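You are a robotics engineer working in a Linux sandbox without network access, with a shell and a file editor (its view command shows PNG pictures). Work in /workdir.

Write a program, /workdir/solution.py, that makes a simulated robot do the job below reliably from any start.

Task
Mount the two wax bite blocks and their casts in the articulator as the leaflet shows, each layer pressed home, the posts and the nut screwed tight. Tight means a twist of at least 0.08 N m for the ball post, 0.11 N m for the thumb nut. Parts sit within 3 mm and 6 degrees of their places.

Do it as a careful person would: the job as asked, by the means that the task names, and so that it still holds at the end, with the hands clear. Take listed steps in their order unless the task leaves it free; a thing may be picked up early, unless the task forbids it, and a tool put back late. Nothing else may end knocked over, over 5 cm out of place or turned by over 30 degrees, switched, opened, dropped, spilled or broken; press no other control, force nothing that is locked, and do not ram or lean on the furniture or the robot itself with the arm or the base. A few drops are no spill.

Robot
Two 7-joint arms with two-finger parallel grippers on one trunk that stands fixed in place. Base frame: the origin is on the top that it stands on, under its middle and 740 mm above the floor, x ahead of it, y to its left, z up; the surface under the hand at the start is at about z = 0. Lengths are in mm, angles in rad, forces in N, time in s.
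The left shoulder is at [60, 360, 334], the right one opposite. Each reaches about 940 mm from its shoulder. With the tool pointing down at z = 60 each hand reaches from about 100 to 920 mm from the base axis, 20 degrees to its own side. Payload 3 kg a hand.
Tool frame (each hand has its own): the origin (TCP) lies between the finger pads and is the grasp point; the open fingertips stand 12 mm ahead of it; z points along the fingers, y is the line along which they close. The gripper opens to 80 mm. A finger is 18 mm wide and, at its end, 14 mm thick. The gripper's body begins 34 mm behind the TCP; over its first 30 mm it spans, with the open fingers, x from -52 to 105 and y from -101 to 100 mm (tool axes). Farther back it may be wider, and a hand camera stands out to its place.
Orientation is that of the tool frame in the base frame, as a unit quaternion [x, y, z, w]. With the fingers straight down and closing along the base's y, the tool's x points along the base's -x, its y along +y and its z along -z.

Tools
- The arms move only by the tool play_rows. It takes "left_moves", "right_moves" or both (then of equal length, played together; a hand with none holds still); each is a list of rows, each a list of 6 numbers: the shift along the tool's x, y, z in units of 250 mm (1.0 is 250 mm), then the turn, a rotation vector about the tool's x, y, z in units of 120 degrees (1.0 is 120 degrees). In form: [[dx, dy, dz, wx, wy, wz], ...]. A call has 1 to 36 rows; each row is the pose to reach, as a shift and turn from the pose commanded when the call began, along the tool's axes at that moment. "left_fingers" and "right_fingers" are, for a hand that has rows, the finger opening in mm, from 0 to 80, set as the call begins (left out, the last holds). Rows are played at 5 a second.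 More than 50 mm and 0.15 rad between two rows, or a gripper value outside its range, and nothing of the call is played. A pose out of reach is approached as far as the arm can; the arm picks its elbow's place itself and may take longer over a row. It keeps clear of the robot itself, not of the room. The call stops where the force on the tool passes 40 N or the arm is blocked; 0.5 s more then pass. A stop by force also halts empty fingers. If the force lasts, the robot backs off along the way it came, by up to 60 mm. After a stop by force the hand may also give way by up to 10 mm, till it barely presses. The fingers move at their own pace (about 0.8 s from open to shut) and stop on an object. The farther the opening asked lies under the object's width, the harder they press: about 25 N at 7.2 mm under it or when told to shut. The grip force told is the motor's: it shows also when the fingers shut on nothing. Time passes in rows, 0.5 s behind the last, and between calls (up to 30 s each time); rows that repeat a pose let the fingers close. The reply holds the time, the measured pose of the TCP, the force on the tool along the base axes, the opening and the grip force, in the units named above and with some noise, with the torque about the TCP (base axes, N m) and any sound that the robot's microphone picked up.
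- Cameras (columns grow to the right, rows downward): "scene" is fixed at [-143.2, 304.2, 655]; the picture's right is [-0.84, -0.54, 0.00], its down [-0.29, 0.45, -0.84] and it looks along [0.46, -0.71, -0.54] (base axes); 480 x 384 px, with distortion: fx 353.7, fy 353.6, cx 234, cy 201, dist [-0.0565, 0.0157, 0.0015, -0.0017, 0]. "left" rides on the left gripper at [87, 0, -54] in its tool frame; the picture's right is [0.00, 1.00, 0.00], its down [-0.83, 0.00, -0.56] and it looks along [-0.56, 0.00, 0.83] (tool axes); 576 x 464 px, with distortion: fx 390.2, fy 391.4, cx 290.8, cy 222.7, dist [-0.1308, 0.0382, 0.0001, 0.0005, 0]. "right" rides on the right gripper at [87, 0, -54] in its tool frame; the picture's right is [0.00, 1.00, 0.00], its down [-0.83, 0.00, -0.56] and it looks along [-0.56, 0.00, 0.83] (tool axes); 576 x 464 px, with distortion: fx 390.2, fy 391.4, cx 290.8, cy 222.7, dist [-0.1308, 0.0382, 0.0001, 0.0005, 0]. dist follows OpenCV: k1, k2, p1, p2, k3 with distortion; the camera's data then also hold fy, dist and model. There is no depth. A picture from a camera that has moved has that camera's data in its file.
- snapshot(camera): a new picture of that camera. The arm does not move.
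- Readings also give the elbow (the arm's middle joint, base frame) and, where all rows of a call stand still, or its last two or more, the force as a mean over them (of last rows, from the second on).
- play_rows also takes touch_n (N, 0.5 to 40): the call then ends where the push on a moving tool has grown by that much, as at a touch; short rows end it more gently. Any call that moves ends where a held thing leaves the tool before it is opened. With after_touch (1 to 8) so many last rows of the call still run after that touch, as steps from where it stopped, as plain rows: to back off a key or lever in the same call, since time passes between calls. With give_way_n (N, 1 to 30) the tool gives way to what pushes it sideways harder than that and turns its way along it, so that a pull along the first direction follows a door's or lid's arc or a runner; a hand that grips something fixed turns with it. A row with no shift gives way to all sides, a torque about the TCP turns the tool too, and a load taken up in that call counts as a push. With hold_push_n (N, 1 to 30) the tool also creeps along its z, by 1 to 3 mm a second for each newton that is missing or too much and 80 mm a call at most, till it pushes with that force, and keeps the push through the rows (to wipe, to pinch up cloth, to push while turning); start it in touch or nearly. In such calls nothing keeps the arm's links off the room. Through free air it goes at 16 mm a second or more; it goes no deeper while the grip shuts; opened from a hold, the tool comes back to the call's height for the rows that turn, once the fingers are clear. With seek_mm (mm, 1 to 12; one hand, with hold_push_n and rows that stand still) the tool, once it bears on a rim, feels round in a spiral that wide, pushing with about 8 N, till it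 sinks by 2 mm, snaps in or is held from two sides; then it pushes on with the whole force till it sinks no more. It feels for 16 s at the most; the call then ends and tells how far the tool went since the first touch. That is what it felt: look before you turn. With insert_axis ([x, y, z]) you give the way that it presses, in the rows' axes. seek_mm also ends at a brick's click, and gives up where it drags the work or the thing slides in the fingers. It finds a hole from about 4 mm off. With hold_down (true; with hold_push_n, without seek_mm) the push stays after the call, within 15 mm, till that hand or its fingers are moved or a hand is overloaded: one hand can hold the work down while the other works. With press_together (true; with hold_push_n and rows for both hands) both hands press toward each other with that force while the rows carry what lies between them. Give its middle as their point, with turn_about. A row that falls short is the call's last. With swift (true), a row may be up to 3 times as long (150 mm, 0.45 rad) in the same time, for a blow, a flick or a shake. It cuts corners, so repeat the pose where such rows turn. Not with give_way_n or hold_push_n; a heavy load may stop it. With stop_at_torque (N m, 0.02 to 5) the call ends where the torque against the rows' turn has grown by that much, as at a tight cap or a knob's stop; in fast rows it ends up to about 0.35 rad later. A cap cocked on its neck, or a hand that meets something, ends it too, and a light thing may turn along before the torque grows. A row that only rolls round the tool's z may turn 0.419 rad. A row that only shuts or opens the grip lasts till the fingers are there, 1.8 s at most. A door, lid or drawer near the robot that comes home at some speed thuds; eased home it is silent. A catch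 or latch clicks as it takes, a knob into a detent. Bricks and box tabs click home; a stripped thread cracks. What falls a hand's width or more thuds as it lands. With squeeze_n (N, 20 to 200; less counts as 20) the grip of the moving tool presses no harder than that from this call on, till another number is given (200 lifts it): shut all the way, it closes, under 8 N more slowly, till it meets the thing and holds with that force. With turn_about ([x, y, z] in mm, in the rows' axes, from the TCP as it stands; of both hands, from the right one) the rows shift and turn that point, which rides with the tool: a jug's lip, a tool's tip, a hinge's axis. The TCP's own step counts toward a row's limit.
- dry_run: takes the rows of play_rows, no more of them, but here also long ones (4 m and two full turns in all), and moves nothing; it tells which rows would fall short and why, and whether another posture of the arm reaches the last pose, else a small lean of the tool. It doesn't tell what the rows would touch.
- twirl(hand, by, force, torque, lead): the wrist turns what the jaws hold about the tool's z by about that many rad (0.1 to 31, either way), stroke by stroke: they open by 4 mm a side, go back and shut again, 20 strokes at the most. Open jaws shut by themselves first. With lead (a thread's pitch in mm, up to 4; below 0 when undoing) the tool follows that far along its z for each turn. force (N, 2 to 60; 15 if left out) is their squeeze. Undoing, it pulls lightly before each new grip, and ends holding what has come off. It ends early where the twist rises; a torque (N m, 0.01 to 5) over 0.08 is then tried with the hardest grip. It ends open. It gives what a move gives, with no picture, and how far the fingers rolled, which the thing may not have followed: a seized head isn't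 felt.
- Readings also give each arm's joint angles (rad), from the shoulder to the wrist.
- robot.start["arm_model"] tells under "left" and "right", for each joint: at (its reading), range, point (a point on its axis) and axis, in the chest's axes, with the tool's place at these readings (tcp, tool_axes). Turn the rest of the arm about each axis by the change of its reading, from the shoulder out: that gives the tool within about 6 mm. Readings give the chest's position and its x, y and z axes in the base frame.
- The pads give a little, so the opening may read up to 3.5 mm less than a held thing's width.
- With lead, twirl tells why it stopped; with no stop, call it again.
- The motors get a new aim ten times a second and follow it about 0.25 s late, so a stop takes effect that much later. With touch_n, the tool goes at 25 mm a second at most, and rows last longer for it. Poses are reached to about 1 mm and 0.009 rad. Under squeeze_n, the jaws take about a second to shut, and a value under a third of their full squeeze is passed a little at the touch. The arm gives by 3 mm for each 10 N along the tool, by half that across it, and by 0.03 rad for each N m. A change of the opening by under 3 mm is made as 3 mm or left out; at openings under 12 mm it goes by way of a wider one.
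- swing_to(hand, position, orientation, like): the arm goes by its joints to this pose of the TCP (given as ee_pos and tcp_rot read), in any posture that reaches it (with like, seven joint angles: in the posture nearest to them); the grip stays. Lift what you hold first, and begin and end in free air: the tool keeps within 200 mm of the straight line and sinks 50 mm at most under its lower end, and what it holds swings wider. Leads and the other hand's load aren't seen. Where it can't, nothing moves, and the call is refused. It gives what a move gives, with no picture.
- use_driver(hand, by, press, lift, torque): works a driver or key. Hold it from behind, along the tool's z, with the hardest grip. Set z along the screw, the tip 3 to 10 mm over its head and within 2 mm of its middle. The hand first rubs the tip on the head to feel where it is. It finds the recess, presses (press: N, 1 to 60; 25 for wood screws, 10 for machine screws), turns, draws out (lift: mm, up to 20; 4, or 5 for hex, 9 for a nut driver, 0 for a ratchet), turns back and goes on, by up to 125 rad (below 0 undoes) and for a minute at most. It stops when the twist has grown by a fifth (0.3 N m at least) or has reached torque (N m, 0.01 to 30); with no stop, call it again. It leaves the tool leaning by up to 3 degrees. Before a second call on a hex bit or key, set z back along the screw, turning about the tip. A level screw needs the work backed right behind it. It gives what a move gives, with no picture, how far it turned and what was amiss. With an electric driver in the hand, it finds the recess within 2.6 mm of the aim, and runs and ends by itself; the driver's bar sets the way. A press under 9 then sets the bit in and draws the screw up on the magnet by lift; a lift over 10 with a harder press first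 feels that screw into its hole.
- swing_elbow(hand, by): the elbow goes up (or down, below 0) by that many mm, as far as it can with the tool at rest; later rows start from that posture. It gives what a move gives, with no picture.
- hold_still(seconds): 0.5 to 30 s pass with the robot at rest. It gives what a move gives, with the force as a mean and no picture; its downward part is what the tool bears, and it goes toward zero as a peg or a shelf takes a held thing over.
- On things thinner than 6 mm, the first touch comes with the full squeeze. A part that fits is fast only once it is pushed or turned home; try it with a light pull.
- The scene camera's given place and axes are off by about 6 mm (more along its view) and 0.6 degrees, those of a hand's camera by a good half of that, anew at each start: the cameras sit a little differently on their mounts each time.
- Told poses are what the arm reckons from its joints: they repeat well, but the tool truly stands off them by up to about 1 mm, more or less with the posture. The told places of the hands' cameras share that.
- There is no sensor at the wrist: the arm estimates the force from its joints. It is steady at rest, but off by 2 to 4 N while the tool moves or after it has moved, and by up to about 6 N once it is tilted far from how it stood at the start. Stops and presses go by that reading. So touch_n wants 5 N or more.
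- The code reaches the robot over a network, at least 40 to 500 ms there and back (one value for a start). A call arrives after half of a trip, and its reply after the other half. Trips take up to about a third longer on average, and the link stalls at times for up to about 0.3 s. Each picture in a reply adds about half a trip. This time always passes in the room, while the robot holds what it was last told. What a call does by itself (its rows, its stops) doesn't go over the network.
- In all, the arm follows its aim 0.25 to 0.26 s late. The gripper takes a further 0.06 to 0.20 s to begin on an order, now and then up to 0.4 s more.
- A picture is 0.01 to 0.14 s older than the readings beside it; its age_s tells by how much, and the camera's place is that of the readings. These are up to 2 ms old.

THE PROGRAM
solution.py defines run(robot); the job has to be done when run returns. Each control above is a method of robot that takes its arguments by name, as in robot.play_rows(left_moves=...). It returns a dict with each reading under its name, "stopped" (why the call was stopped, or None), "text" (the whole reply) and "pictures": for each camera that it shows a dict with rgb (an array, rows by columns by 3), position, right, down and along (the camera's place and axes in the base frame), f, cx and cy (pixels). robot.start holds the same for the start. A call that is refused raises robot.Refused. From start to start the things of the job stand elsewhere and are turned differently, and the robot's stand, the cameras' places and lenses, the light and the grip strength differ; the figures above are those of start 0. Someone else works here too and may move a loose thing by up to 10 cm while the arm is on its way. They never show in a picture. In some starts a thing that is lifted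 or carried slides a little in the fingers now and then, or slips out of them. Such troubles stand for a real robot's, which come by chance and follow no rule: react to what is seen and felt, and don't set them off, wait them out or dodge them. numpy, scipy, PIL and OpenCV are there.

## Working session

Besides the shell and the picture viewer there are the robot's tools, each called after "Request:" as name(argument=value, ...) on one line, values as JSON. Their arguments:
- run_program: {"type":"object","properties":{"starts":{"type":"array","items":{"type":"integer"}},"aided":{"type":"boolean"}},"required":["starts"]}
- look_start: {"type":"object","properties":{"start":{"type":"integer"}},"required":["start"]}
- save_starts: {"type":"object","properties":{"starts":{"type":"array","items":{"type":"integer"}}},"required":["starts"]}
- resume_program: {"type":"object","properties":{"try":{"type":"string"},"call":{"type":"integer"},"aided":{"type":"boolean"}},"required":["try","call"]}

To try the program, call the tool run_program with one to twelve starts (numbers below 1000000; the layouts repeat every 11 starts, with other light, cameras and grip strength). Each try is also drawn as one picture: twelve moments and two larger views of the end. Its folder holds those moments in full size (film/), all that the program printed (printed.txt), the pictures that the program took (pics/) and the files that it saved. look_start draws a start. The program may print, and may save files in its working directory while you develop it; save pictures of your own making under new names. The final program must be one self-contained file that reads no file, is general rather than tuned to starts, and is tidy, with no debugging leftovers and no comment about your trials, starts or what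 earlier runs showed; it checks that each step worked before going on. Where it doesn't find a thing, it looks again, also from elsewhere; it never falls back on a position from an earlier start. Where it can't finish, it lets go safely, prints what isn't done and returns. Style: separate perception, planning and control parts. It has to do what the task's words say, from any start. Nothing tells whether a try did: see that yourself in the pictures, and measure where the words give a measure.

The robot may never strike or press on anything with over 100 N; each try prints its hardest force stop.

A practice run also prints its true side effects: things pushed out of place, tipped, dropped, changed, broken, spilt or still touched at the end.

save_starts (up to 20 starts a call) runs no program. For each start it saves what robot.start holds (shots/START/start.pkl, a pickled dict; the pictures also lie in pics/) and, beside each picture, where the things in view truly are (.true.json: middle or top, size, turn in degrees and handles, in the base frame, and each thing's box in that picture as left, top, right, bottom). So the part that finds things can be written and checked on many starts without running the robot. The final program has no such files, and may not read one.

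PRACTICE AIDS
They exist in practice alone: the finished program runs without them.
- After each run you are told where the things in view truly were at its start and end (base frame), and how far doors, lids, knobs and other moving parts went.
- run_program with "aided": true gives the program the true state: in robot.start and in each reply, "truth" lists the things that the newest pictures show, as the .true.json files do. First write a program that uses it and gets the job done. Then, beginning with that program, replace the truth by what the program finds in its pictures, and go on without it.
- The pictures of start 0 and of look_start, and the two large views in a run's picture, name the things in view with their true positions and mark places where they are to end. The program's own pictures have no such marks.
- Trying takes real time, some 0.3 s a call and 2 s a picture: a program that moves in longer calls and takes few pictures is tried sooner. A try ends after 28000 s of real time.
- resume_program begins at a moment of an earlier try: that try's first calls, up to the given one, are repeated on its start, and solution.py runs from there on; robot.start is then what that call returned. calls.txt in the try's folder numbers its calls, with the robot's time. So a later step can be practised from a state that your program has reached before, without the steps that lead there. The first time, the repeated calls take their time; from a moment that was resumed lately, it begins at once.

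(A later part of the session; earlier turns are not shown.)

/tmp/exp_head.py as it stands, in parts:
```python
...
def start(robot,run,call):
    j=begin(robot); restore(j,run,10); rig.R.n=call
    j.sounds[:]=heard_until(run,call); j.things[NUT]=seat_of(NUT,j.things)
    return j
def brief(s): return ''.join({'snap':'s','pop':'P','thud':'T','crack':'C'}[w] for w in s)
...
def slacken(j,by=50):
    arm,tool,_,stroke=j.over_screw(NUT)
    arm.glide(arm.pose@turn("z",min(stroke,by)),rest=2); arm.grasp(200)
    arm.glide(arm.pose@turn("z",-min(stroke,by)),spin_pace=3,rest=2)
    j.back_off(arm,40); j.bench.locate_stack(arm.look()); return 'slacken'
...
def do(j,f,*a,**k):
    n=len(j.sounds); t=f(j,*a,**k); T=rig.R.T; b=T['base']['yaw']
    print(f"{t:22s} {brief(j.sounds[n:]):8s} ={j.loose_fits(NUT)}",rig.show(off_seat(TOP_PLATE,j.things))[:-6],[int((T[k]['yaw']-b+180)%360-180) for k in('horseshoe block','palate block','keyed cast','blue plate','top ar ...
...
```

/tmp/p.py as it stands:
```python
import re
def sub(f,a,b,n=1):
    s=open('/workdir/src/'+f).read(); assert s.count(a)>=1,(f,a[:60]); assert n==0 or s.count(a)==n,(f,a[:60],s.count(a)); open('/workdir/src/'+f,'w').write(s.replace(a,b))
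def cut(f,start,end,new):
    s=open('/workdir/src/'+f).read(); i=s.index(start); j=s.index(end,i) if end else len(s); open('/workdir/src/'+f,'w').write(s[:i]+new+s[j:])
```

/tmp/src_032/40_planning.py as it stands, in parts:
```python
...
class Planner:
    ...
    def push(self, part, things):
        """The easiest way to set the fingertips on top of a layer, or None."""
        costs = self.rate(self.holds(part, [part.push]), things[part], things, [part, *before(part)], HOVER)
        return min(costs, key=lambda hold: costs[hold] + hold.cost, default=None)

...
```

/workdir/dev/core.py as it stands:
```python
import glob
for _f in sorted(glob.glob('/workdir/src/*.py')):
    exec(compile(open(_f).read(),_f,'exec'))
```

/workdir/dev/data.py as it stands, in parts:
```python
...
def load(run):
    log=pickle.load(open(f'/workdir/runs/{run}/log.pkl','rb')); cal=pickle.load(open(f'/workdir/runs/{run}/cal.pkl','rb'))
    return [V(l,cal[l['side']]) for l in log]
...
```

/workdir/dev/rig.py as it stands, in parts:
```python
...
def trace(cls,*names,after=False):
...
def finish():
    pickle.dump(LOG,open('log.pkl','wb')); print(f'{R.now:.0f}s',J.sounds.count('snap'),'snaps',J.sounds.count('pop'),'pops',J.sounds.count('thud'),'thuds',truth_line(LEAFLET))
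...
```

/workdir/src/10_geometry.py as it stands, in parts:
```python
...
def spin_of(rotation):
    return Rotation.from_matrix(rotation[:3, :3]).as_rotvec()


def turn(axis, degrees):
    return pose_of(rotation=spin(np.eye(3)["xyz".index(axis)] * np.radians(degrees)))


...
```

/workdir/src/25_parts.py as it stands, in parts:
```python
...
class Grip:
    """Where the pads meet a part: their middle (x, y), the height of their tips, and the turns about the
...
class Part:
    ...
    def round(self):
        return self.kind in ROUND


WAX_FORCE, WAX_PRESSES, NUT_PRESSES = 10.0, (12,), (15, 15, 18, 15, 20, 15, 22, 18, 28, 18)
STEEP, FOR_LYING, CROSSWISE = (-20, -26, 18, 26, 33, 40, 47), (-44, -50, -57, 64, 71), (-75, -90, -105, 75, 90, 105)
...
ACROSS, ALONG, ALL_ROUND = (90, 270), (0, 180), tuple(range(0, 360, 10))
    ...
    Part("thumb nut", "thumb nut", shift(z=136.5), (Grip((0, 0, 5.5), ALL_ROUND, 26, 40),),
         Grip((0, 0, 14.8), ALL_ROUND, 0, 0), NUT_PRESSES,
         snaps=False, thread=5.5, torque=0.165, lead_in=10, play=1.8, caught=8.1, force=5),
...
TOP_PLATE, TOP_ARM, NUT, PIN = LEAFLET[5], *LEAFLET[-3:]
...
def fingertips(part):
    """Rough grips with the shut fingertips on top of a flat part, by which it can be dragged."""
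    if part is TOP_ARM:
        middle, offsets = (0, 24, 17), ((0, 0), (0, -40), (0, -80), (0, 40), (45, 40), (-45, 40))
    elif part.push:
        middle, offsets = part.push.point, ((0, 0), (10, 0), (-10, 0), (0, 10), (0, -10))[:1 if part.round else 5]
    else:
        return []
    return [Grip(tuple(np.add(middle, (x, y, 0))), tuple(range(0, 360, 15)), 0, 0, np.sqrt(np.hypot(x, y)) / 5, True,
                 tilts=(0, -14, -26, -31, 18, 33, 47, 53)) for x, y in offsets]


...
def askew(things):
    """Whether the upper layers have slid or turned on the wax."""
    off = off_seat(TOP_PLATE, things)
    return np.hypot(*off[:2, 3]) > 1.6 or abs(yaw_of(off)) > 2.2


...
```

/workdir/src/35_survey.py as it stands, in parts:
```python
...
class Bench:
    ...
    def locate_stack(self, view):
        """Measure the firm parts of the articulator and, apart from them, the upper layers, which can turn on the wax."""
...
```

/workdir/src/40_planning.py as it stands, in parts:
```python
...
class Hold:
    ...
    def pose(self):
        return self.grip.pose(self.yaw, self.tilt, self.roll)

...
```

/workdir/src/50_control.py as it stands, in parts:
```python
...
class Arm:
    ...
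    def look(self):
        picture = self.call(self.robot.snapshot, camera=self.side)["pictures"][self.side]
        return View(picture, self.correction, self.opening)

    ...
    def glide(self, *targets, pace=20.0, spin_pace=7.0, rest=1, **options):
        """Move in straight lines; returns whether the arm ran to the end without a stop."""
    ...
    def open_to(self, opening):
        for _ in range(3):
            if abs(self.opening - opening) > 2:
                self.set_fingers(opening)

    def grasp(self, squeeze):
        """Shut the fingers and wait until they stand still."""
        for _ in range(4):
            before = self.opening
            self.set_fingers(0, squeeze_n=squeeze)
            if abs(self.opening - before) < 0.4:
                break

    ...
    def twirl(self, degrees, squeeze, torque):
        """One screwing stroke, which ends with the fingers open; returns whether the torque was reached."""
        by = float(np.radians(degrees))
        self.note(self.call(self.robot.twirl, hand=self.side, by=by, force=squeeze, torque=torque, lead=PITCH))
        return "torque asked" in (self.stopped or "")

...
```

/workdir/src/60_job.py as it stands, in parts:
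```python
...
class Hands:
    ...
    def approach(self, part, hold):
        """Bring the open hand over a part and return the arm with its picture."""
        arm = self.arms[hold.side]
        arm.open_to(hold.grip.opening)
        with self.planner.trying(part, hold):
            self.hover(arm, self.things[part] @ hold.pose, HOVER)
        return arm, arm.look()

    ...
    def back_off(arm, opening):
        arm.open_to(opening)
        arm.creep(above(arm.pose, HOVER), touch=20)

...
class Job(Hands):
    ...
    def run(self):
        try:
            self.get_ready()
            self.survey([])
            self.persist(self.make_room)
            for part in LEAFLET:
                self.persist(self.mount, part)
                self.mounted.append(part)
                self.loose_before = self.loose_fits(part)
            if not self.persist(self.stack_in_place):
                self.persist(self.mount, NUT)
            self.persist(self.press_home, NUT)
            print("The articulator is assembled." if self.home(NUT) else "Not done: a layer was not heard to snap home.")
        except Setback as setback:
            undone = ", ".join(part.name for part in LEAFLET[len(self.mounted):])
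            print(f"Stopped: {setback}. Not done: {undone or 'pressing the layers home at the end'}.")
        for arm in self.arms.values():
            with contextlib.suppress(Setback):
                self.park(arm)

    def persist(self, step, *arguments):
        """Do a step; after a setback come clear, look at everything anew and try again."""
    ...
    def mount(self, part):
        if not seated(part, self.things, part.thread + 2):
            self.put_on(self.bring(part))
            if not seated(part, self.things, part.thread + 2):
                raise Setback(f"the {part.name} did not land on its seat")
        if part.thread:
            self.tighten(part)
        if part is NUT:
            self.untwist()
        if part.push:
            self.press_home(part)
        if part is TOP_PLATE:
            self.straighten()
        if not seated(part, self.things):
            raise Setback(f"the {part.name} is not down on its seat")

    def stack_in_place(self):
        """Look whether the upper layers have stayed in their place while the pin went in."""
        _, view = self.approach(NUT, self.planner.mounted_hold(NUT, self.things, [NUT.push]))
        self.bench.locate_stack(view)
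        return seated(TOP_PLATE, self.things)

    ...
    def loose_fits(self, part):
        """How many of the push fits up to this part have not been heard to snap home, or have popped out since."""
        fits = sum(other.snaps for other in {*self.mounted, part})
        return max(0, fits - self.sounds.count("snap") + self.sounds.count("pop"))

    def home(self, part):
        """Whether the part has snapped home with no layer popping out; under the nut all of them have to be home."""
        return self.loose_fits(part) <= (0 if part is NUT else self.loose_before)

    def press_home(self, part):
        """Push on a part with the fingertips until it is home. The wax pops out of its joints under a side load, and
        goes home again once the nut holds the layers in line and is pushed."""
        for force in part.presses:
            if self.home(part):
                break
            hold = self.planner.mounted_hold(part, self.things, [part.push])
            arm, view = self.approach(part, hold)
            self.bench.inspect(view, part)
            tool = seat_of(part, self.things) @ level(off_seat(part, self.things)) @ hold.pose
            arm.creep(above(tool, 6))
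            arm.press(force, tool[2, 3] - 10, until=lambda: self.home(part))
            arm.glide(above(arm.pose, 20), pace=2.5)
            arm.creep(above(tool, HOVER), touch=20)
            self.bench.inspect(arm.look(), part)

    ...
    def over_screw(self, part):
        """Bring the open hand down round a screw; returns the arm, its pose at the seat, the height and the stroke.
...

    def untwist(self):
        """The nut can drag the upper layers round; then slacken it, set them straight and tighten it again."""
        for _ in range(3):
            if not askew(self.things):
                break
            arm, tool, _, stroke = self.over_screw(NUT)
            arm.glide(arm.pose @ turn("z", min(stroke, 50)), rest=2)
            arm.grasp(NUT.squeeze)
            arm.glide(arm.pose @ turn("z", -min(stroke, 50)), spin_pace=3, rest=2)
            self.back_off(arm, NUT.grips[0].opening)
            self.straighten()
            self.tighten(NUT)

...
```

Request:
resume_program(try="097_start103", call=822, aided=true)

```text
start 103: the program ran to its end; ended at 2262 s after 157 calls; force stops 0; side effects: none; picture: runs/102_start103/film.png
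truly, at the start (base frame, mm): articulator base middle [277.0, -470.0, 12.0], turned -87.0 degrees; articulator top arm middle [458.0, -461.0, 9.0], turned 0.0 degrees; incisal pin middle [285.0, -694.0, 69.0], turned -97.0 degrees; white-topped mounting plate middle [204.0, -323.0, 13.0], turned -98.0 degrees; horseshoe master cast middle [324.0, -325.0, 14.0], turned -96.0 degrees; horseshoe bite block middle [434.0, -307.0, 10.0], turned -80.0 degrees; palate bite block middle [193.0, -594.0, 10.0], turned -81.0 degrees; keyed master cast middle [312.0, -594.0, 13.0], turned -80.0 degrees; blue-topped mounting plate middle [396.0, -637.0, 19.0], turned -93.0 degrees; ball post middle [179.0, -682.0, 64.0], turned 83.0 degrees; ball post middle [233.0, -688.0, 64.0], turned 83.0 degrees; incisal table middle [258.0, -246.0, 7.0], turned 82.0 degrees; thumb nut middle [311.0, -250.0, 8.0], turned 95.0 degrees; flask lid middle [490.0, -30.0, 6.0], turned -90.0 degrees; flasking leaflet middle [642.0, 145.0, 133.0], turned -90.0 degrees; clamp spring middle [491.0, 90.0, 21.0], turned -90.0 degrees
truly, at the end (base frame, mm): articulator base middle [396.0, -468.0, 12.0], turned -91.0 degrees; articulator top arm middle [405.0, -468.0, 133.0], turned -90.0 degrees; incisal pin middle [285.0, -694.0, 69.0], turned -97.0 degrees; white-topped mounting plate middle [416.0, -467.0, 31.0], turned -91.0 degrees; horseshoe master cast middle [414.0, -466.0, 52.0], turned -91.0 degrees; horseshoe bite block middle [406.0, -467.0, 68.0], turned -92.0 degrees; palate bite block middle [404.0, -467.0, 89.0], turned -94.0 degrees; keyed master cast middle [408.0, -467.0, 105.0], turned -92.0 degrees; blue-topped mounting plate middle [407.0, -467.0, 132.0], turned -92.0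 degrees; ball post middle [464.0, -519.0, 71.0], turned -163.0 degrees; ball post middle [466.0, -419.0, 71.0], turned -101.0 degrees; incisal table middle [333.0, -467.0, 20.0], turned 12.0 degrees; thumb nut middle [406.0, -467.0, 149.0], turned -80.0 degrees; bite leaflet middle [645.0, -452.0, 133.0], turned -89.0 degrees; post holder middle [233.0, -688.0, 17.0], turned -97.0 degrees; waxed lower denture middle [341.0, -170.0, 11.0], turned -84.0 degrees
reseat6,0,0,0 g up-6N[18,38,58,79,92,113] m d p16@0.2 e o          =1 [ 0.4 -0.9  1.4 -1.8 [-1, -3, -2, -2, 0]
reseat6,0,-1.5,0 g up-5N[18,38,58,79,93,114] m d p14@-0.4 e o          =1 [ 0.5 -0.9  0.3 -1.9 [-1, -3, -1, -1, 1]
reseat6,0,1.5,0 g up-6N[18,38,58,79,92,113] m d p15@3.5 e o          =1 [-0.5  0.4  4.8 -1.9 [-1, -3, -2, -2, 0]
reseat6,1.5,0,0 g up-5N[22,42,62,83,97,118] m d p14@0.2 e o          =1 [ 1.  -5.1  2.1  0.7 [0, -2, -1, -1, 1]
reseat6,-1.5,0,0 g up-6N[22,41,62,82,96,117] m d p15@1.1 e o          =1 [-0.3 -0.2  0.4 -0.7 [1, -1, 0, 0, 2]
reseat6,0,0,2 g up-6N[23,42,62,83,97,118] m d p16@0.2 e o          =1 [-3.5  1.7  0.5  2.  [3, 1, 2, 2, 4]
r/src/35_survey.py", line 233, in locate_stack
    upper = self.locate_group(view, UPPER, base, (1.5, 1.5, 0.7, 0.5, 0.5, 3), 110)
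  File "/workdir/src/35_survey.py", line 222, in locate_group
    raise Setback("the articulator is not where it was")
core.Setback: the articulator is not where it was

2262s 11 snaps 5 pops 0 thuds whip -1,15,3 y0 t5 | horc -2,14,3 y0 t5 | horb -1,11,2 y-1 t5 | palb -1,9,2 y-3 t5 | keyc -1,8,3 y-1 t5 | blup -1,6,2 y-1 t5 | posp -0,-0,-0 | posp -0,0,-0 | inct 0,-0,-0 | topa -0,6,-2 y1 t5 | thun -1,5,3 t5 | incp 228,-44,-20 t3
```

```bash
cd /workdir; for d in runs/0[4-9]*; do if [ -f $d/trace.txt ] && grep -q "TRUE .*thun" $d/trace.txt; then echo -n "${d#runs/} "; fi; done; echo; cat > /tmp/tr.py <<'EOF'
import pickle,sys,re
K=('white-topped mounting plate','horseshoe master cast','horseshoe bite block','palate bite block','keyed master cast','blue-topped mounting plate','articulator top arm')
for run in sys.argv[1:]:
    L=pickle.load(open(f'/workdir/runs/{run}/log.pkl','rb')); s=open(f'/workdir/runs/{run}/trace.txt').read()
    ev=[]
    for l in s.splitlines():
        m=re.match(r'\[(\d+) \d+s\]\s+(.*)',l)
        if not m: continue
        n,t=int(m.group(1)),m.group(2)
        if 'heard' in t: ev.append((n,''.join({'snap':'s','pop':'P','thud':'T','crack':'C'}[w] for w in re.findall('snap|pop|thud|crack',t.split('heard')[1]))))
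        if t.startswith('tighten thumb'): ev.append((n,'T'))
        if t.startswith('straighten'): ev.append((n,'STR'))
        if t.startswith('press over'): ev.append((n,'[%d]'%max(int(x) for x in re.findall(r':(-?\d+)\(',t))))
        if t.startswith('===== thumb'): n0=n
    print(run); prev=None; last=n0
    for e in L:
        if e['n']<n0 or not e['truth']: continue
        T={t['name']:t for t in e['truth']}
        if 'articulator base' not in T or not all(k in T for k in K): continue
        b=T['articulator base']['yaw']; z=[T[k]['foot_top_z'][0] for k in K[:6]]
        row=(' '.join(f"{int(a-c):2d}" for a,c in zip(z,(13,33,54,74,87,108))),' '.join(f"{int((T[k]['yaw']-b+180)%360-180):2d}" for k in K))
        es=' '.join(t for n,t in ev if last<n<=e['n'])
        if es or not prev: print('  z',row[0],' yaw',row[1],es); prev=row; last=e['n']
    del L
EOF
```

```text
043_start52 043_start53 043_start54 043_start55 043_start56 043_start57 043_start58 066_start57 073_start62 073_start63 
```

```bash
cd /workdir; python3 /tmp/tr.py 043_start52 043_start53 043_start54 043_start55 043_start56 043_start57 043_start58 066_start57 073_start62 073_start63 2>&1 | cut -c1-120 | head -90
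```

```text
Traceback (most recent call last):
  File "/tmp/tr.py", line 4, in <module>
    L=pickle.load(open(f'/workdir/runs/{run}/log.pkl','rb')); s=open(f'/workdir/runs/{run}/trace.txt').read()
                  ~~~~^^^^^^^^^^^^^^^^^^^^^^^^^^^^^^^^^^^^^
FileNotFoundError: [Errno 2] No such file or directory: '/workdir/runs/043_start52/log.pkl'
```

```bash
cd /workdir; ls runs/043_start52 runs/066_start57 runs/073_start62 | tr '\n' ' '; echo; python3 /tmp/tr.py 066_start57 073_start62 073_start63 2>&1 | cut -c1-120 | head -60; for s in 52 53 54 55 56 57 58; do grep "TRUE" runs/043_start$s/trace.txt | tail -3 | head -2 | sed 's/posp[^|]*|//g; s/inct[^|]*|//; s/.*TRUE//' | cut -c1-170; done; python3 /tmp/nut.py 043
```

```text
runs/043_start52: calls.txt film.png printed.txt solution.py state1.pkl state10.pkl state11.pkl state12.pkl state2.pkl state3.pkl state4.pkl state5.pkl state6.pkl state7.pkl state8.pkl state9.pkl trace.txt  runs/066_start57: calls.txt film.png log.pkl printed.txt solution.py state11.pkl state12.pkl trace.txt  runs/073_start62: calls.txt film.png printed.txt solution.py state1.pkl state10.pkl state11.pkl state12.pkl state2.pkl state3.pkl state4.pkl state5.pkl state6.pkl state7.pkl state8.pkl state9.pkl trace.txt 
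066_start57
  z  0  0 -1  0  0  0  yaw  0  1  1  0  0  0  0 
  z  0  0 -1  0  0  0  yaw  0  1 -3 -4 -4 -4  1 P
  z  0  0 -1  0  0  0  yaw  0  1  1  1  1  1  0 T
  z  0  0 -1  0  0  0  yaw  0  1  0 -1  0  0  0 s P
  z  0  0 -1  0  0  0  yaw  0  1  0 -1  0  0  0 [1] [7]
Traceback (most recent call last):
  File "/tmp/tr.py", line 4, in <module>
    L=pickle.load(open(f'/workdir/runs/{run}/log.pkl','rb')); s=open(f'/workdir/runs/{run}/trace.txt').read()
                  ~~~~^^^^^^^^^^^^^^^^^^^^^^^^^^^^^^^^^^^^^
FileNotFoundError: [Errno 2] No such file or directory: '/workdir/runs/073_start62/log.pkl'
 whip 0,-0,-0 y0 | horc 0,-0,-0 y1 | horb -0,-0,-0 y0 | palb -0,-0,-0 y0 | keyc 0,-0,1 y0 | blup 0,-0,0 y0 |    topa 0,-1,0 y0 loose 1
 whip -1,0,-0 y0 | horc -1,0,-0 y0 | horb -0,-1,-0 y-1 | palb -2,-0,-0 y-4 | keyc -1,0,-0 y-4 | blup -1,0,-1 y-4 |    topa -0,-1,-1 y1 | thun -1,0,-1 loose 1
 whip -1,-0,0 y0 | horc -0,-0,0 y0 | horb -1,-0,0 y-1 | palb 0,-0,0 y2 | keyc -0,-0,1 y0 | blup -1,-0,0 y-1 |    topa -0,0,0 y0 loose 1
 whip -1,-0,0 y-1 | horc -0,-0,0 y-1 | horb 0,-1,-1 y0 | palb 0,-0,0 y3 | keyc -0,-0,-0 y0 | blup -1,-0,-0 y0 |    topa -0,-1,-2 y1 | thun -1,-0,-0 loose 1
 whip -0,-0,-0 y0 | horc -0,-1,-0 y0 | horb -1,-2,-1 y0 | palb -1,-2,-0 y2 | keyc -1,-2,-0 y-1 | blup -1,-2,1 y-1 |   inct -1,-0,-0 loose 1
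 whip -0,-0,-0 y0 | horc -0,-1,-0 y0 | horb -1,-2,-1 y0 | palb -1,-2,-0 y2 | keyc -1,-2,-0 y-1 | blup -0,-2,0 y-1 |    topa -0,-2,0 y0 loose 1
 whip 0,-0,0 y0 | horc 0,-0,0 y1 | horb 1,-1,0 y1 | palb 1,-0,0 y1 | keyc 0,-0,1 y0 | blup 0,-0,0 y0 |    topa 1,-1,0 y0 loose 0
 whip -1,0,0 y0 | horc -1,0,0 y1 | horb -2,-1,-1 y-5 | palb -2,-1,0 y-4 | keyc -2,-1,-0 y-4 | blup -2,-1,-0 y-4 |    topa -1,-1,-0 y0 | thun -2,-2,-0 loose 1
 whip 1,0,-0 y0 | horc -0,-0,-0 y1 | horb 0,-0,-1 y0 | palb 0,-0,-0 y0 | keyc 1,0,-0 y0 | blup 1,0,-1 y0 |    topa -0,-1,-1 y0 loose 0
 whip -0,-0,-0 y0 | horc -0,-0,-0 y1 | horb 0,-1,-0 y-3 | palb -1,-1,-0 y-3 | keyc -0,-0,1 y-4 | blup -0,-0,0 y-4 |    topa 1,-0,0 y1 | thun -0,-0,0 loose 1
 whip 0,-0,-0 y0 | horc 0,-0,-0 y0 | horb -1,-1,-1 y0 | palb -1,-1,-0 y0 | keyc -1,0,-0 y0 | blup -1,0,-1 y0 |    topa -1,-0,-1 y0 loose 0
 whip 0,-0,-0 y0 | horc 0,-0,-0 y0 | horb -1,-0,-1 y-5 t1 | palb -2,-0,-0 y-5 t1 | keyc -2,-1,-1 y-5 t1 | blup -2,-1,-1 y-5 t1 |    topa -1,-0,-2 y-1 t1 | thun -2,-1,-1 t
 whip -0,-0,-0 y0 | horc -0,-1,-0 y0 | horb 0,-1,-1 y1 | palb 0,-2,-0 y1 | keyc -0,-1,-0 y0 | blup -0,-1,-1 y0 |    topa -1,-2,-1 y0 loose 0
 whip -0,-0,-0 y0 | horc -0,-0,-0 y0 | horb -1,-0,-1 y-5 t1 | palb -1,-0,-0 y-3 t1 | keyc -1,-1,-1 y-3 t1 | blup -0,-1,-1 y-3 t1 |    topa -0,-1,-2 y0 t1 | thun -0,-2,-1 
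t52 g42 [9] T s P P 10s P 15s P 21s P 26s =28 |i [3] [3] [4] [6] |i [5] [5] [3] [6] |i PP [5] ss PP [2] ss [1] [4]
t53 g40 [7] T 1P s 28s 29PP s =29 |i P [7] s [4] [5] [5] |i [3] [0] [5]
t54 g37 [7] T P s PPPs [11] ss =26 |i [5] [4] [4] [6] |i TT
t55 g31 [6] T PPP sss P [20] [19] P [19] s P s P [12] s P [21] [22] [20] s [25] PPPs ss P s s P =33 [31] [37] |i [4] [4] [3] [7] |i [3] [4] [0] [4]
t56 g40 [6] T PP 1s [24] [24] P s s [23] P [24] s P Ps [24] P Pss [24] [23] PP ** ss s P [24] P 11s P 19s P 21s PP 22ss PP 29ss PP 30ss 33s 34P =34 Ps [13] P ** [31] s |t T =1 |i [1] [6]
t57 g42 [7] T 1P [24] s P s [15] P s [20] P s [20] P s [20] P s [20] P s [23] P s [14] P s 11P =28 ** [23] ** [29] |t T =1 |i [1] [4]
t58 g27 [9] T 2P [24] s P s P 4Ps P [6] s 5P s [25] P ** s 6P s Ps [10] [24] s P s [20] P s [19] P [22] s P =32 [31] [37] |i [0] [5]
```

```bash
cd /workdir; cat /tmp/exp_head.py > solution.py; cat >> solution.py <<'EOF'
def zs(): T=rig.R.T; print('    z',[int(T[k]['foot_top_z'][0]) for k in('white plate','horseshoe cast','horseshoe block','palate block','keyed cast','blue plate','top arm','thumb nut')])
def run(robot):
    j=start(robot,'097_start103',822)
    try:
        for _ in range(8): slacken(j,80)
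        zs()
        for f in (18,24,30):
            do(j,tip_press,f); zs()
            if j.home(NUT): break
        do(j,tight); zs()
        for f in (15,18,22):
            if j.home(NUT): break
            do(j,tip_press,f); zs()
    except Exception: print(traceback.format_exc()[-300:])
    finally: finish()
EOF
```

```text
(no output)
```

Request:
resume_program(try="097_start103", call=822, aided=true)

```text
start 103: the program ran to its end; ended at 2417 s after 175 calls; force stops 0; side effects: none; picture: runs/103_start103/film.png
truly, at the start (base frame, mm): articulator base middle [277.0, -470.0, 12.0], turned -87.0 degrees; articulator top arm middle [458.0, -461.0, 9.0], turned 0.0 degrees; incisal pin middle [285.0, -694.0, 69.0], turned -97.0 degrees; white-topped mounting plate middle [204.0, -323.0, 13.0], turned -98.0 degrees; horseshoe master cast middle [324.0, -325.0, 14.0], turned -96.0 degrees; horseshoe bite block middle [434.0, -307.0, 10.0], turned -80.0 degrees; palate bite block middle [193.0, -594.0, 10.0], turned -81.0 degrees; keyed master cast middle [312.0, -594.0, 13.0], turned -80.0 degrees; blue-topped mounting plate middle [396.0, -637.0, 19.0], turned -93.0 degrees; ball post middle [179.0, -682.0, 64.0], turned 83.0 degrees; ball post middle [233.0, -688.0, 64.0], turned 83.0 degrees; incisal table middle [258.0, -246.0, 7.0], turned 82.0 degrees; thumb nut middle [311.0, -250.0, 8.0], turned 95.0 degrees; flask lid middle [490.0, -30.0, 6.0], turned -90.0 degrees; flasking leaflet middle [642.0, 145.0, 133.0], turned -90.0 degrees; clamp spring middle [491.0, 90.0, 21.0], turned -90.0 degrees
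truly, at the end (base frame, mm): articulator base middle [395.0, -468.0, 12.0], turned -93.0 degrees; articulator top arm middle [397.0, -468.0, 128.0], turned -93.0 degrees; incisal pin middle [285.0, -694.0, 69.0], turned -97.0 degrees; white-topped mounting plate middle [400.0, -468.0, 26.0], turned -92.0 degrees; horseshoe master cast middle [399.0, -468.0, 47.0], turned -92.0 degrees; horseshoe bite block middle [393.0, -468.0, 64.0], turned -93.0 degrees; palate bite block middle [393.0, -467.0, 85.0], turned -95.0 degrees; keyed master cast middle [399.0, -468.0, 101.0], turned -96.0 degrees; blue-topped mounting plate middle [400.0, -468.0, 127.0], turned -96.0 degrees; ball post middle [461.0, -521.0, 71.0], turned -166.0 degrees; ball post middle [466.0, -421.0, 71.0], turned -103.0 degrees; incisal table middle [332.0, -464.0, 20.0], turned 10.0 degrees; thumb nut middle [400.0, -468.0, 144.0], turned -90.0 degrees; bite leaflet middle [645.0, -452.0, 133.0], turned -89.0 degrees; post holder middle [233.0, -688.0, 17.0], turned -97.0 degrees; waxed lower denture middle [341.0, -170.0, 11.0], turned -84.0 degrees
    z [14, 34, 54, 75, 88, 109, 120, 139]
press12s/              s        =0 [ 0.9 -1.   0.4 -1.3 [0, -2, -1, -1, 0]
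    z [13, 33, 53, 74, 87, 108, 119, 138]
tight                  PPsPPss  =1 [ 0.4  0.4  0.5 -2.6 [0, -2, -3, -3, 1]
    z [13, 33, 54, 74, 88, 109, 120, 137]
press15/                        =1 [ 0.4  0.3  0.4 -2.9 [0, -2, -3, -3, 1]
    z [13, 33, 54, 74, 88, 109, 120, 137]
press19/PsP            PsP      =2 [ 0.3 -0.  -0.3 -3.4 [0, -2, -3, -3, 0]
    z [13, 33, 53, 74, 87, 108, 118, 136]
press2ss/              ss       =0 [ 0.2  0.3  0.5 -3.2 [0, -2, -3, -3, 0]
    z [13, 33, 54, 74, 88, 109, 120, 137]
2417s 18 snaps 11 pops 0 thuds whip -0,-0,-0 y1 | horc -0,-0,-0 y1 | horb 0,-1,-0 y0 | palb -1,-1,-0 y-2 | keyc -0,-0,1 y-3 | blup -0,-0,0 y-3 | posp -1,-0,-0 | posp -1,-1,-0 | inct -1,-0,-0 | topa -0,-1,0 y0 | thun -0,-0,0 | incp 231,-35,-20 t3
```

```bash
cd /workdir; cat >> /tmp/exp_head.py <<'EOF'
def slack(j,n=2):
    arm,tool,_,stroke=j.over_screw(NUT)
    for _ in range(n):
        arm.glide(arm.pose@turn("z",stroke),spin_pace=8.4,rest=2); arm.grasp(200)
        arm.glide(arm.pose@turn("z",-stroke),spin_pace=4,rest=2); arm.open_to(40)
    j.back_off(arm,40); j.bench.locate_stack(arm.look()); return f'slack{n}x{stroke}'
def tight2(j,torque,centre=False):
    arm,tool,height,stroke=j.over_screw(NUT); o=[]
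    if centre:
        for a in (0,stroke):
            arm.glide(tool@turn('z',a),spin_pace=8.4,rest=3); F0=arm.force; arm.grasp(20); f=arm.force-F0; p=arm.pose[:2,3]-tool[:2,3]; arm.open_to(40)
            o.append(f'c{f[:2].round(1)}{p.round(1)}')
    for k in range(14):
        n=len(j.sounds)
        arm.glide(tool,spin_pace=8.4,rest=2); done=arm.twirl(stroke,20,torque)
        o.append(brief(j.sounds[n:]) or '.')
        if done: o.append(re.search(r'rolled: (\S+)',rig.R.last['text']).group(1)); break
    j.back_off(arm,40); j.bench.locate_stack(arm.look()); return f'tight{torque} '+' '.join(o)
def home(j,forces):
    for f in forces:
        if j.home(NUT): break
        do(j,tip_press,f)
EOF
cat /tmp/exp_head.py > solution.py; cat >> solution.py <<'EOF'
def run(robot):
    j=start(robot,'097_start103',822)
    try:
        for k in range(4):
            do(j,slack,2); home(j,(22,28))
            for t in (0.09,0.12,0.14,0.165):
                do(j,tight2,t,t==0.09)
                if not j.home(NUT) and t>0.1: break
            home(j,(12,12,15))
    except Exception: print(traceback.format_exc()[-300:])
    finally: finish()
EOF
```

```text
(no output)
```

Request:
resume_program(try="097_start103", call=822, aided=true)

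```text
start 103: the program ran to its end; ended at 2951 s after 458 calls; force stops 4, the hardest at 56 N; side effects: none; picture: runs/104_start103/film.png
truly, at the start (base frame, mm): articulator base middle [277.0, -470.0, 12.0], turned -87.0 degrees; articulator top arm middle [458.0, -461.0, 9.0], turned 0.0 degrees; incisal pin middle [285.0, -694.0, 69.0], turned -97.0 degrees; white-topped mounting plate middle [204.0, -323.0, 13.0], turned -98.0 degrees; horseshoe master cast middle [324.0, -325.0, 14.0], turned -96.0 degrees; horseshoe bite block middle [434.0, -307.0, 10.0], turned -80.0 degrees; palate bite block middle [193.0, -594.0, 10.0], turned -81.0 degrees; keyed master cast middle [312.0, -594.0, 13.0], turned -80.0 degrees; blue-topped mounting plate middle [396.0, -637.0, 19.0], turned -93.0 degrees; ball post middle [179.0, -682.0, 64.0], turned 83.0 degrees; ball post middle [233.0, -688.0, 64.0], turned 83.0 degrees; incisal table middle [258.0, -246.0, 7.0], turned 82.0 degrees; thumb nut middle [311.0, -250.0, 8.0], turned 95.0 degrees; flask lid middle [490.0, -30.0, 6.0], turned -90.0 degrees; flasking leaflet middle [642.0, 145.0, 133.0], turned -90.0 degrees; clamp spring middle [491.0, 90.0, 21.0], turned -90.0 degrees
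truly, at the end (base frame, mm): articulator base middle [395.0, -468.0, 12.0], turned -93.0 degrees; articulator top arm middle [397.0, -467.0, 128.0], turned -93.0 degrees; incisal pin middle [285.0, -694.0, 69.0], turned -97.0 degrees; white-topped mounting plate middle [400.0, -468.0, 26.0], turned -92.0 degrees; horseshoe master cast middle [399.0, -468.0, 47.0], turned -92.0 degrees; horseshoe bite block middle [394.0, -468.0, 64.0], turned -91.0 degrees; palate bite block middle [394.0, -468.0, 85.0], turned -92.0 degrees; keyed master cast middle [399.0, -468.0, 101.0], turned -93.0 degrees; blue-topped mounting plate middle [400.0, -468.0, 127.0], turned -93.0 degrees; ball post middle [461.0, -521.0, 71.0], turned -166.0 degrees; ball post middle [466.0, -421.0, 71.0], turned -103.0 degrees; incisal table middle [332.0, -464.0, 20.0], turned 10.0 degrees; thumb nut middle [400.0, -468.0, 144.0], turned -83.0 degrees; bite leaflet middle [645.0, -452.0, 133.0], turned -89.0 degrees; post holder middle [233.0, -688.0, 17.0], turned -97.0 degrees; waxed lower denture middle [341.0, -170.0, 11.0], turned -84.0 degrees
0.5 -0.7  0.9 -1.9 [0, -3, -1, -1, 0]
press15s/              s        =0 [ 1.  -1.1  0.4 -1.4 [-1, -3, -1, -1, 0]
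tight0.09 c[ 1. -1.][ 0.6 -0.7] c[ 1.5 -0.1][-0.2  0. ] . . 1.047 P        =1 [-0.   0.6  0.1 -1.5 [0, -2, -1, -1, 0]
tight0.12 . 0.035               =1 [-0.5 -0.2 -0.1 -2.4 [0, -2, -1, -1, 0]
press10s/P             sP       =1 [ 0.3  1.   0.1 -1.3 [0, -2, -1, -1, 0]
press3s/               s        =0 [ 0.1  0.6  0.5 -1.3 [0, -2, -1, -1, 0]
slack2x80              P        =1 [-0.4  0.2 -0.  -1.3 [1, -1, 0, 0, 0]
press0sPPPs*42*/s      sPPPss   =1 [ 0.3  1.7  0.1 -0.7 [1, -1, 0, -1, 0]
press28/                        =1 [ 0.4  1.3  0.6 -0.9 [1, -1, 0, 0, 0]
tight0.09 c[-0.1 -0.1][-0.3 -0.5] c[0.4 0. ][-0.1 -0.3] . . 1.065          =1 [-0.5  0.5  0.5 -1.3 [1, -1, -1, -1, 0]
tight0.12 . 0.279               =1 [-1.2  0.2  0.2 -1.1 [1, -2, -1, -1, 0]
press13/                        =1 [-0.6  0.3  0.5 -1.6 [1, -2, -1, -1, 0]
press12Ps/s            Pss      =0 [ 0.   0.6  0.7 -1.1 [2, -1, -1, -1, 0]
slack2x80              P        =1 [-0.7  0.2 -0.  -0.6 [2, 0, 0, 0, 0]
press2PPsPssP*54*/     PPsPssP  =2 [ 0.8  1.2  0.2 -0.2 [2, 0, 0, 0, 0]
press3sPPP*56*/ss      sPPPss   =2 [ 0.4  0.9  0.5 -0.6 [2, 0, 0, 0, 0]
tight0.09 c[-0.4 -0.3][-0.2 -0. ] c[-0.1  0.1][-0.4  0.1] . s 1.065 s        =1 [0.1 0.3 0.6 0. [2, 0, 0, 0, 0]
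tight0.12 . 0.035               =1 [ 0.1  0.2  0.5 -0.2 [2, 0, 0, 0, 0]
press13/                        =1 [ 0.4  0.4  1.1 -0.4 [2, 0, 0, 0, 0]
press13/                        =1 [ 0.3  0.4  1.  -0.6 [2, 0, 0, 0, 0]
press17/                        =1 [ 0.2  0.4  1.4 -0.6 [2, 0, 0, 0, 0]
slack2x80                       =1 [ 0.   0.   0.3 -0.6 [2, 0, 0, 0, 0]
press24Ps/Ps           PsPs     =1 [ 0.5  0.1  0.9 -0.1 [2, 0, 0, 0, 0]
press-1PPPs*40*/s      PPPss    =2 [ 0.5 -0.1  0.4  0.5 [2, 1, 1, 1, 0]
tight0.09 c[-0.1 -0.2][-0.6 -0.6] c[-0.2  0. ][0.4 0.4] s . 1.047 s        =1 [ 0.4  0.2  0.7 -1.1 [1, 0, -1, -1, -1]
tight0.12 . 0.017               =1 [-0.1  0.1  0.4 -0.9 [2, 1, 0, 0, 0]
press12/                        =1 [ 0.5  0.4  1.  -0.7 [2, 1, 0, 0, 0]
press14/                        =1 [ 0.5  0.4  1.1 -0.7 [2, 1, 0, 0, 0]
press17/                        =1 [ 0.2  0.4  1.2 -1.1 [2, 1, 0, 0, 0]
2951s 31 snaps 25 pops 0 thuds whip -0,-0,-0 y1 | horc -0,-0,-0 y1 | horb 0,-0,-0 y2 | palb 0,-0,-0 y1 | keyc -0,-0,1 y0 | blup -0,-0,0 y0 | posp -1,-0,-0 | posp -1,-1,-0 | inct -1,-0,-0 | topa -1,-1,0 y0 | thun -0,-0,0 | incp 231,-35,-20 t3
```

```bash
cd /workdir; cat /tmp/exp_head.py > solution.py; cat >> solution.py <<'EOF'
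def run(robot):
    j=start(robot,'097_start103',822)
    try:
        for k in range(3):
            for f in (22,22,26):
                if j.home(NUT): break
                do(j,tip_press,f,-14)
            if k<2: do(j,slack,1); do(j,tight2,0.165)
    except Exception: print(traceback.format_exc()[-300:])
    finally: finish()
EOF
```

```text
(no output)
```

Request:
resume_program(try="097_start103", call=822, aided=true)

```text
start 103: the program ran to its end; ended at 2266 s after 119 calls; force stops 1, the hardest at 71 N; side effects: none; picture: runs/105_start103/film.png
truly, at the start (base frame, mm): articulator base middle [277.0, -470.0, 12.0], turned -87.0 degrees; articulator top arm middle [458.0, -461.0, 9.0], turned 0.0 degrees; incisal pin middle [285.0, -694.0, 69.0], turned -97.0 degrees; white-topped mounting plate middle [204.0, -323.0, 13.0], turned -98.0 degrees; horseshoe master cast middle [324.0, -325.0, 14.0], turned -96.0 degrees; horseshoe bite block middle [434.0, -307.0, 10.0], turned -80.0 degrees; palate bite block middle [193.0, -594.0, 10.0], turned -81.0 degrees; keyed master cast middle [312.0, -594.0, 13.0], turned -80.0 degrees; blue-topped mounting plate middle [396.0, -637.0, 19.0], turned -93.0 degrees; ball post middle [179.0, -682.0, 64.0], turned 83.0 degrees; ball post middle [233.0, -688.0, 64.0], turned 83.0 degrees; incisal table middle [258.0, -246.0, 7.0], turned 82.0 degrees; thumb nut middle [311.0, -250.0, 8.0], turned 95.0 degrees; flask lid middle [490.0, -30.0, 6.0], turned -90.0 degrees; flasking leaflet middle [642.0, 145.0, 133.0], turned -90.0 degrees; clamp spring middle [491.0, 90.0, 21.0], turned -90.0 degrees
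truly, at the end (base frame, mm): articulator base middle [395.0, -468.0, 12.0], turned -93.0 degrees; articulator top arm middle [397.0, -468.0, 128.0], turned -92.0 degrees; incisal pin middle [285.0, -694.0, 69.0], turned -97.0 degrees; white-topped mounting plate middle [400.0, -468.0, 26.0], turned -93.0 degrees; horseshoe master cast middle [399.0, -468.0, 47.0], turned -93.0 degrees; horseshoe bite block middle [393.0, -468.0, 64.0], turned -91.0 degrees; palate bite block middle [394.0, -466.0, 85.0], turned -98.0 degrees; keyed master cast middle [399.0, -467.0, 101.0], turned -97.0 degrees; blue-topped mounting plate middle [400.0, -467.0, 127.0], turned -97.0 degrees; ball post middle [461.0, -521.0, 71.0], turned -166.0 degrees; ball post middle [466.0, -421.0, 71.0], turned -103.0 degrees; incisal table middle [332.0, -464.0, 20.0], turned 10.0 degrees; thumb nut middle [400.0, -467.0, 144.0], turned -90.0 degrees; bite leaflet middle [645.0, -452.0, 133.0], turned -89.0 degrees; post holder middle [233.0, -688.0, 17.0], turned -97.0 degrees; waxed lower denture middle [341.0, -170.0, 11.0], turned -84.0 degrees
press0sPPsPP*71*/s     sPPsPPs  =2 [ 0.6  1.   0.6 -2.1 [-1, -3, -2, -2, 0]
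press15Psss/           Psss     =0 [ 0.5  0.8  0.9 -2.  [-1, -3, -2, -2, 0]
slack1x80              P        =1 [-0.3  1.1  0.2  1.9 [4, 2, 3, 2, 0]
tight0.165 . 1.065              =1 [0.8 0.7 0.3 0. [2, 0, 0, 0, 1]
press18s/              s        =0 [0.5 0.7 1.3 0. [2, 0, 0, 0, 0]
slack1x80                       =0 [ 0.1  0.4  0.5 -0.5 [2, 0, 0, 0, 0]
tight0.165 PP 1.065    PP       =2 [-0.6  0.6  0.8 -4.5 [2, -5, -4, -4, 1]
press23ss/PP           ssPP     =2 [ 0.   0.7  0.4 -4.5 [2, -5, -4, -4, 1]
press2ss/              ss       =0 [-0.1  0.9  1.3 -4.3 [2, -5, -4, -4, 1]
2266s 22 snaps 15 pops 0 thuds whip -0,-0,-0 y0 | horc -0,-0,-0 y0 | horb 0,-1,-0 y2 | palb -2,-0,-0 y-5 | keyc -1,-0,1 y-4 | blup -1,-0,0 y-4 | posp -1,-0,-0 | posp -1,-1,-0 | inct -1,-0,-0 | topa -0,-1,0 y1 | thun -1,-0,0 | incp 231,-35,-20 t3
```

```bash
cd /workdir; cat > /tmp/e.py <<'EOF'
exec(open('/tmp/p.py').read())
sub('25_parts.py','(15, 15, 18, 15, 20, 15, 22, 18, 28, 18)','(18, 20, 22, 20, 26)')
sub('25_parts.py','Grip((0, 0, 14.8), ALL_ROUND, 0, 0), NUT_PRESSES','Grip((0, -13, 14.8), ALL_ROUND, 0, 0), NUT_PRESSES')
sub('25_parts.py','''    elif part.push:
        middle, offsets = part.push.point, ((0, 0), (10, 0), (-10, 0), (0, 10), (0, -10))[:1 if part.round else 5]
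''','''    elif part.push and part.round:
        middle, offsets = (0, 0, part.push.point[2]), ((0, 0),)
    elif part.push:
        middle, offsets = part.push.point, ((0, 0), (10, 0), (-10, 0), (0, 10), (0, -10))
''')
sub('60_job.py','''                self.loose_before = self.loose_fits(part)
            if not self.persist(self.stack_in_place):
                self.persist(self.mount, NUT)
            self.persist(self.press_home, NUT)
''','''                self.loose_before = self.loose_fits(part)
                if part in (NUT, PIN):
                    self.settle()
''')
sub('60_job.py','''            self.untwist()
        if part.push:
''','''            self.untwist()
        elif part.push:
''')
cut('60_job.py','    def stack_in_place(self):','        _, view = self.approach(NUT','''    def settle(self):
        """See to it that the layers sit straight and home under the tight nut. Where pressing does not get them there,
        the top arm is clamped askew, and is let find its place anew."""
        for attempt in range(6):
            in_place = self.persist(self.stack_in_place)
            if in_place and self.home(NUT):
                break
            if attempt or not in_place:
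                self.persist(self.untwist, 1)
            self.persist(self.press_home, NUT)

    def stack_in_place(self):
''')
sub('60_job.py','''    def untwist(self):''','''    def untwist(self, at_least=0):''')
sub('60_job.py','''        for _ in range(3):
            if not askew(self.things):
                break
            arm, tool, _, stroke''','''        for count in range(3):
            if count >= at_least and not askew(self.things):
                break
            arm, tool, _, stroke''')
sub('60_job.py','''        goes home again once the nut holds the layers in line and is pushed."""''','''        goes home again once the nut is pushed; that is done at its front, so that the posts do not take the load."""''')
EOF
python3 /tmp/e.py; cat > /tmp/cal.py <<'EOF'
import sys,pickle,glob; sys.path.insert(0,'/workdir/dev')
from core import *
np.set_printoptions(precision=1,suppress=True,linewidth=200)
for d in sorted(glob.glob('/workdir/runs/101*')+glob.glob('/workdir/runs/097*')+glob.glob('/workdir/runs/092*')):
    L=pickle.load(open(d+'/log.pkl','rb')); o=[]
    pickle.dump(L[:22],open(f'/tmp/cal_{d[-3:]}.pkl','wb'))
    for side in('left','right'):
        c=[e['cor'] for e in L if e['side']==side][-1]; o.append(f"{c[:3,3]} {np.degrees(spin_of(c))}")
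    z=[(f[3]-f[2])[:3,3] for e in L for f in e['fits'] if f[0] in('locate_articulator','locate_group')]
    print(d[-3:],*o,'first',z[0],'z %.1f'%np.mean([a[2] for a in z[:8]]),sum(e['n']<=16 for e in L)); del L
EOF
python3 /tmp/cal.py; grep -n "CAMERA_MOUNT" src/30_vision.py; sed -n 8,36p src/30_vision.py
```

```text
7:CAMERA_MOUNT = pose_of((87.0, 0.0, -54.0), Rotation.from_matrix(
19:        self.tool = told @ inverse(CAMERA_MOUNT)
    [[0, -0.8266, -0.5628], [1, 0, 0], [0, -0.5628, 0.8266]]).as_matrix())


class View:
    """A picture with its camera. The correction is the camera's true pose in its told frame; the opening is that
    of the fingers which show in it."""

    def __init__(self, picture, correction, opening):
        axes = np.array([picture["right"], picture["down"], picture["along"]], float).T
        told = pose_of(picture["position"], Rotation.from_matrix(axes).as_matrix())
        self.camera = told @ correction
        self.tool = told @ inverse(CAMERA_MOUNT)
        self.opening = opening
        self.rgb = np.asarray(picture["rgb"])[..., :3].astype(np.float32)
        self.focal = np.array([picture["f"], picture.get("fy", picture["f"])], float)
        self.centre = np.array([picture["cx"], picture["cy"]], float)
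        self.lens = np.array(picture.get("dist", np.zeros(5)), float)
        self.size = np.array(self.rgb.shape[1::-1])
        self.tones = cv2.GaussianBlur(np.sqrt(self.rgb + 8) * 20, (0, 0), 0.6)

    def project(self, points):
        local = apply(inverse(self.camera), points)
        x, y = np.moveaxis(np.clip(local[..., :2] / np.maximum(local[..., 2:], 1.0), -1.5, 1.5), -1, 0)
        k1, k2, p1, p2, k3 = self.lens
        r2 = x * x + y * y
        radial = 1 + r2 * (k1 + r2 * (k2 + r2 * k3))
        bent = np.stack([x * radial + 2 * p1 * x * y + p2 * (r2 + 2 * x * x),
                         y * radial + 2 * p2 * x * y + p1 * (r2 + 2 * y * y)], -1)
        return bent * self.focal + self.centreTraceback (most recent call last):
  File "/tmp/cal.py", line 5, in <module>
    L=pickle.load(open(d+'/log.pkl','rb')); o=[]
                  ~~~~^^^^^^^^^^^^^^^^^^^
FileNotFoundError: [Errno 2] No such file or directory: '/workdir/runs/092_start102/log.pkl'
```

```bash
cd /workdir; ls; wc -l src/*; cat /tmp/cal.py; ls runs 2>/dev/null | tail -20
```

```text
dev
pics
runs
shots
solution.py
src
start0
   208 src/10_geometry.py
   102 src/20_models.py
   194 src/25_parts.py
   187 src/30_vision.py
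   123 src/33_detect.py
   243 src/35_survey.py
   473 src/40_planning.py
   146 src/50_control.py
   490 src/60_job.py
  2166 total
import sys,pickle,glob; sys.path.insert(0,'/workdir/dev')
from core import *
np.set_printoptions(precision=1,suppress=True,linewidth=200)
for d in sorted(glob.glob('/workdir/runs/101*')+glob.glob('/workdir/runs/097*')+glob.glob('/workdir/runs/092*')):
    L=pickle.load(open(d+'/log.pkl','rb')); o=[]
    pickle.dump(L[:22],open(f'/tmp/cal_{d[-3:]}.pkl','wb'))
    for side in('left','right'):
        c=[e['cor'] for e in L if e['side']==side][-1]; o.append(f"{c[:3,3]} {np.degrees(spin_of(c))}")
    z=[(f[3]-f[2])[:3,3] for e in L for f in e['fits'] if f[0] in('locate_articulator','locate_group')]
    print(d[-3:],*o,'first',z[0],'z %.1f'%np.mean([a[2] for a in z[:8]]),sum(e['n']<=16 for e in L)); del L
097_start112
097_start113
097_start114
097_start115
097_start118
098_start103
099_start103
100_start103
101_start119
101_start120
101_start121
101_start122
101_start123
101_start124
101_start125
101_start126
102_start103
103_start103
104_start103
105_start103
```

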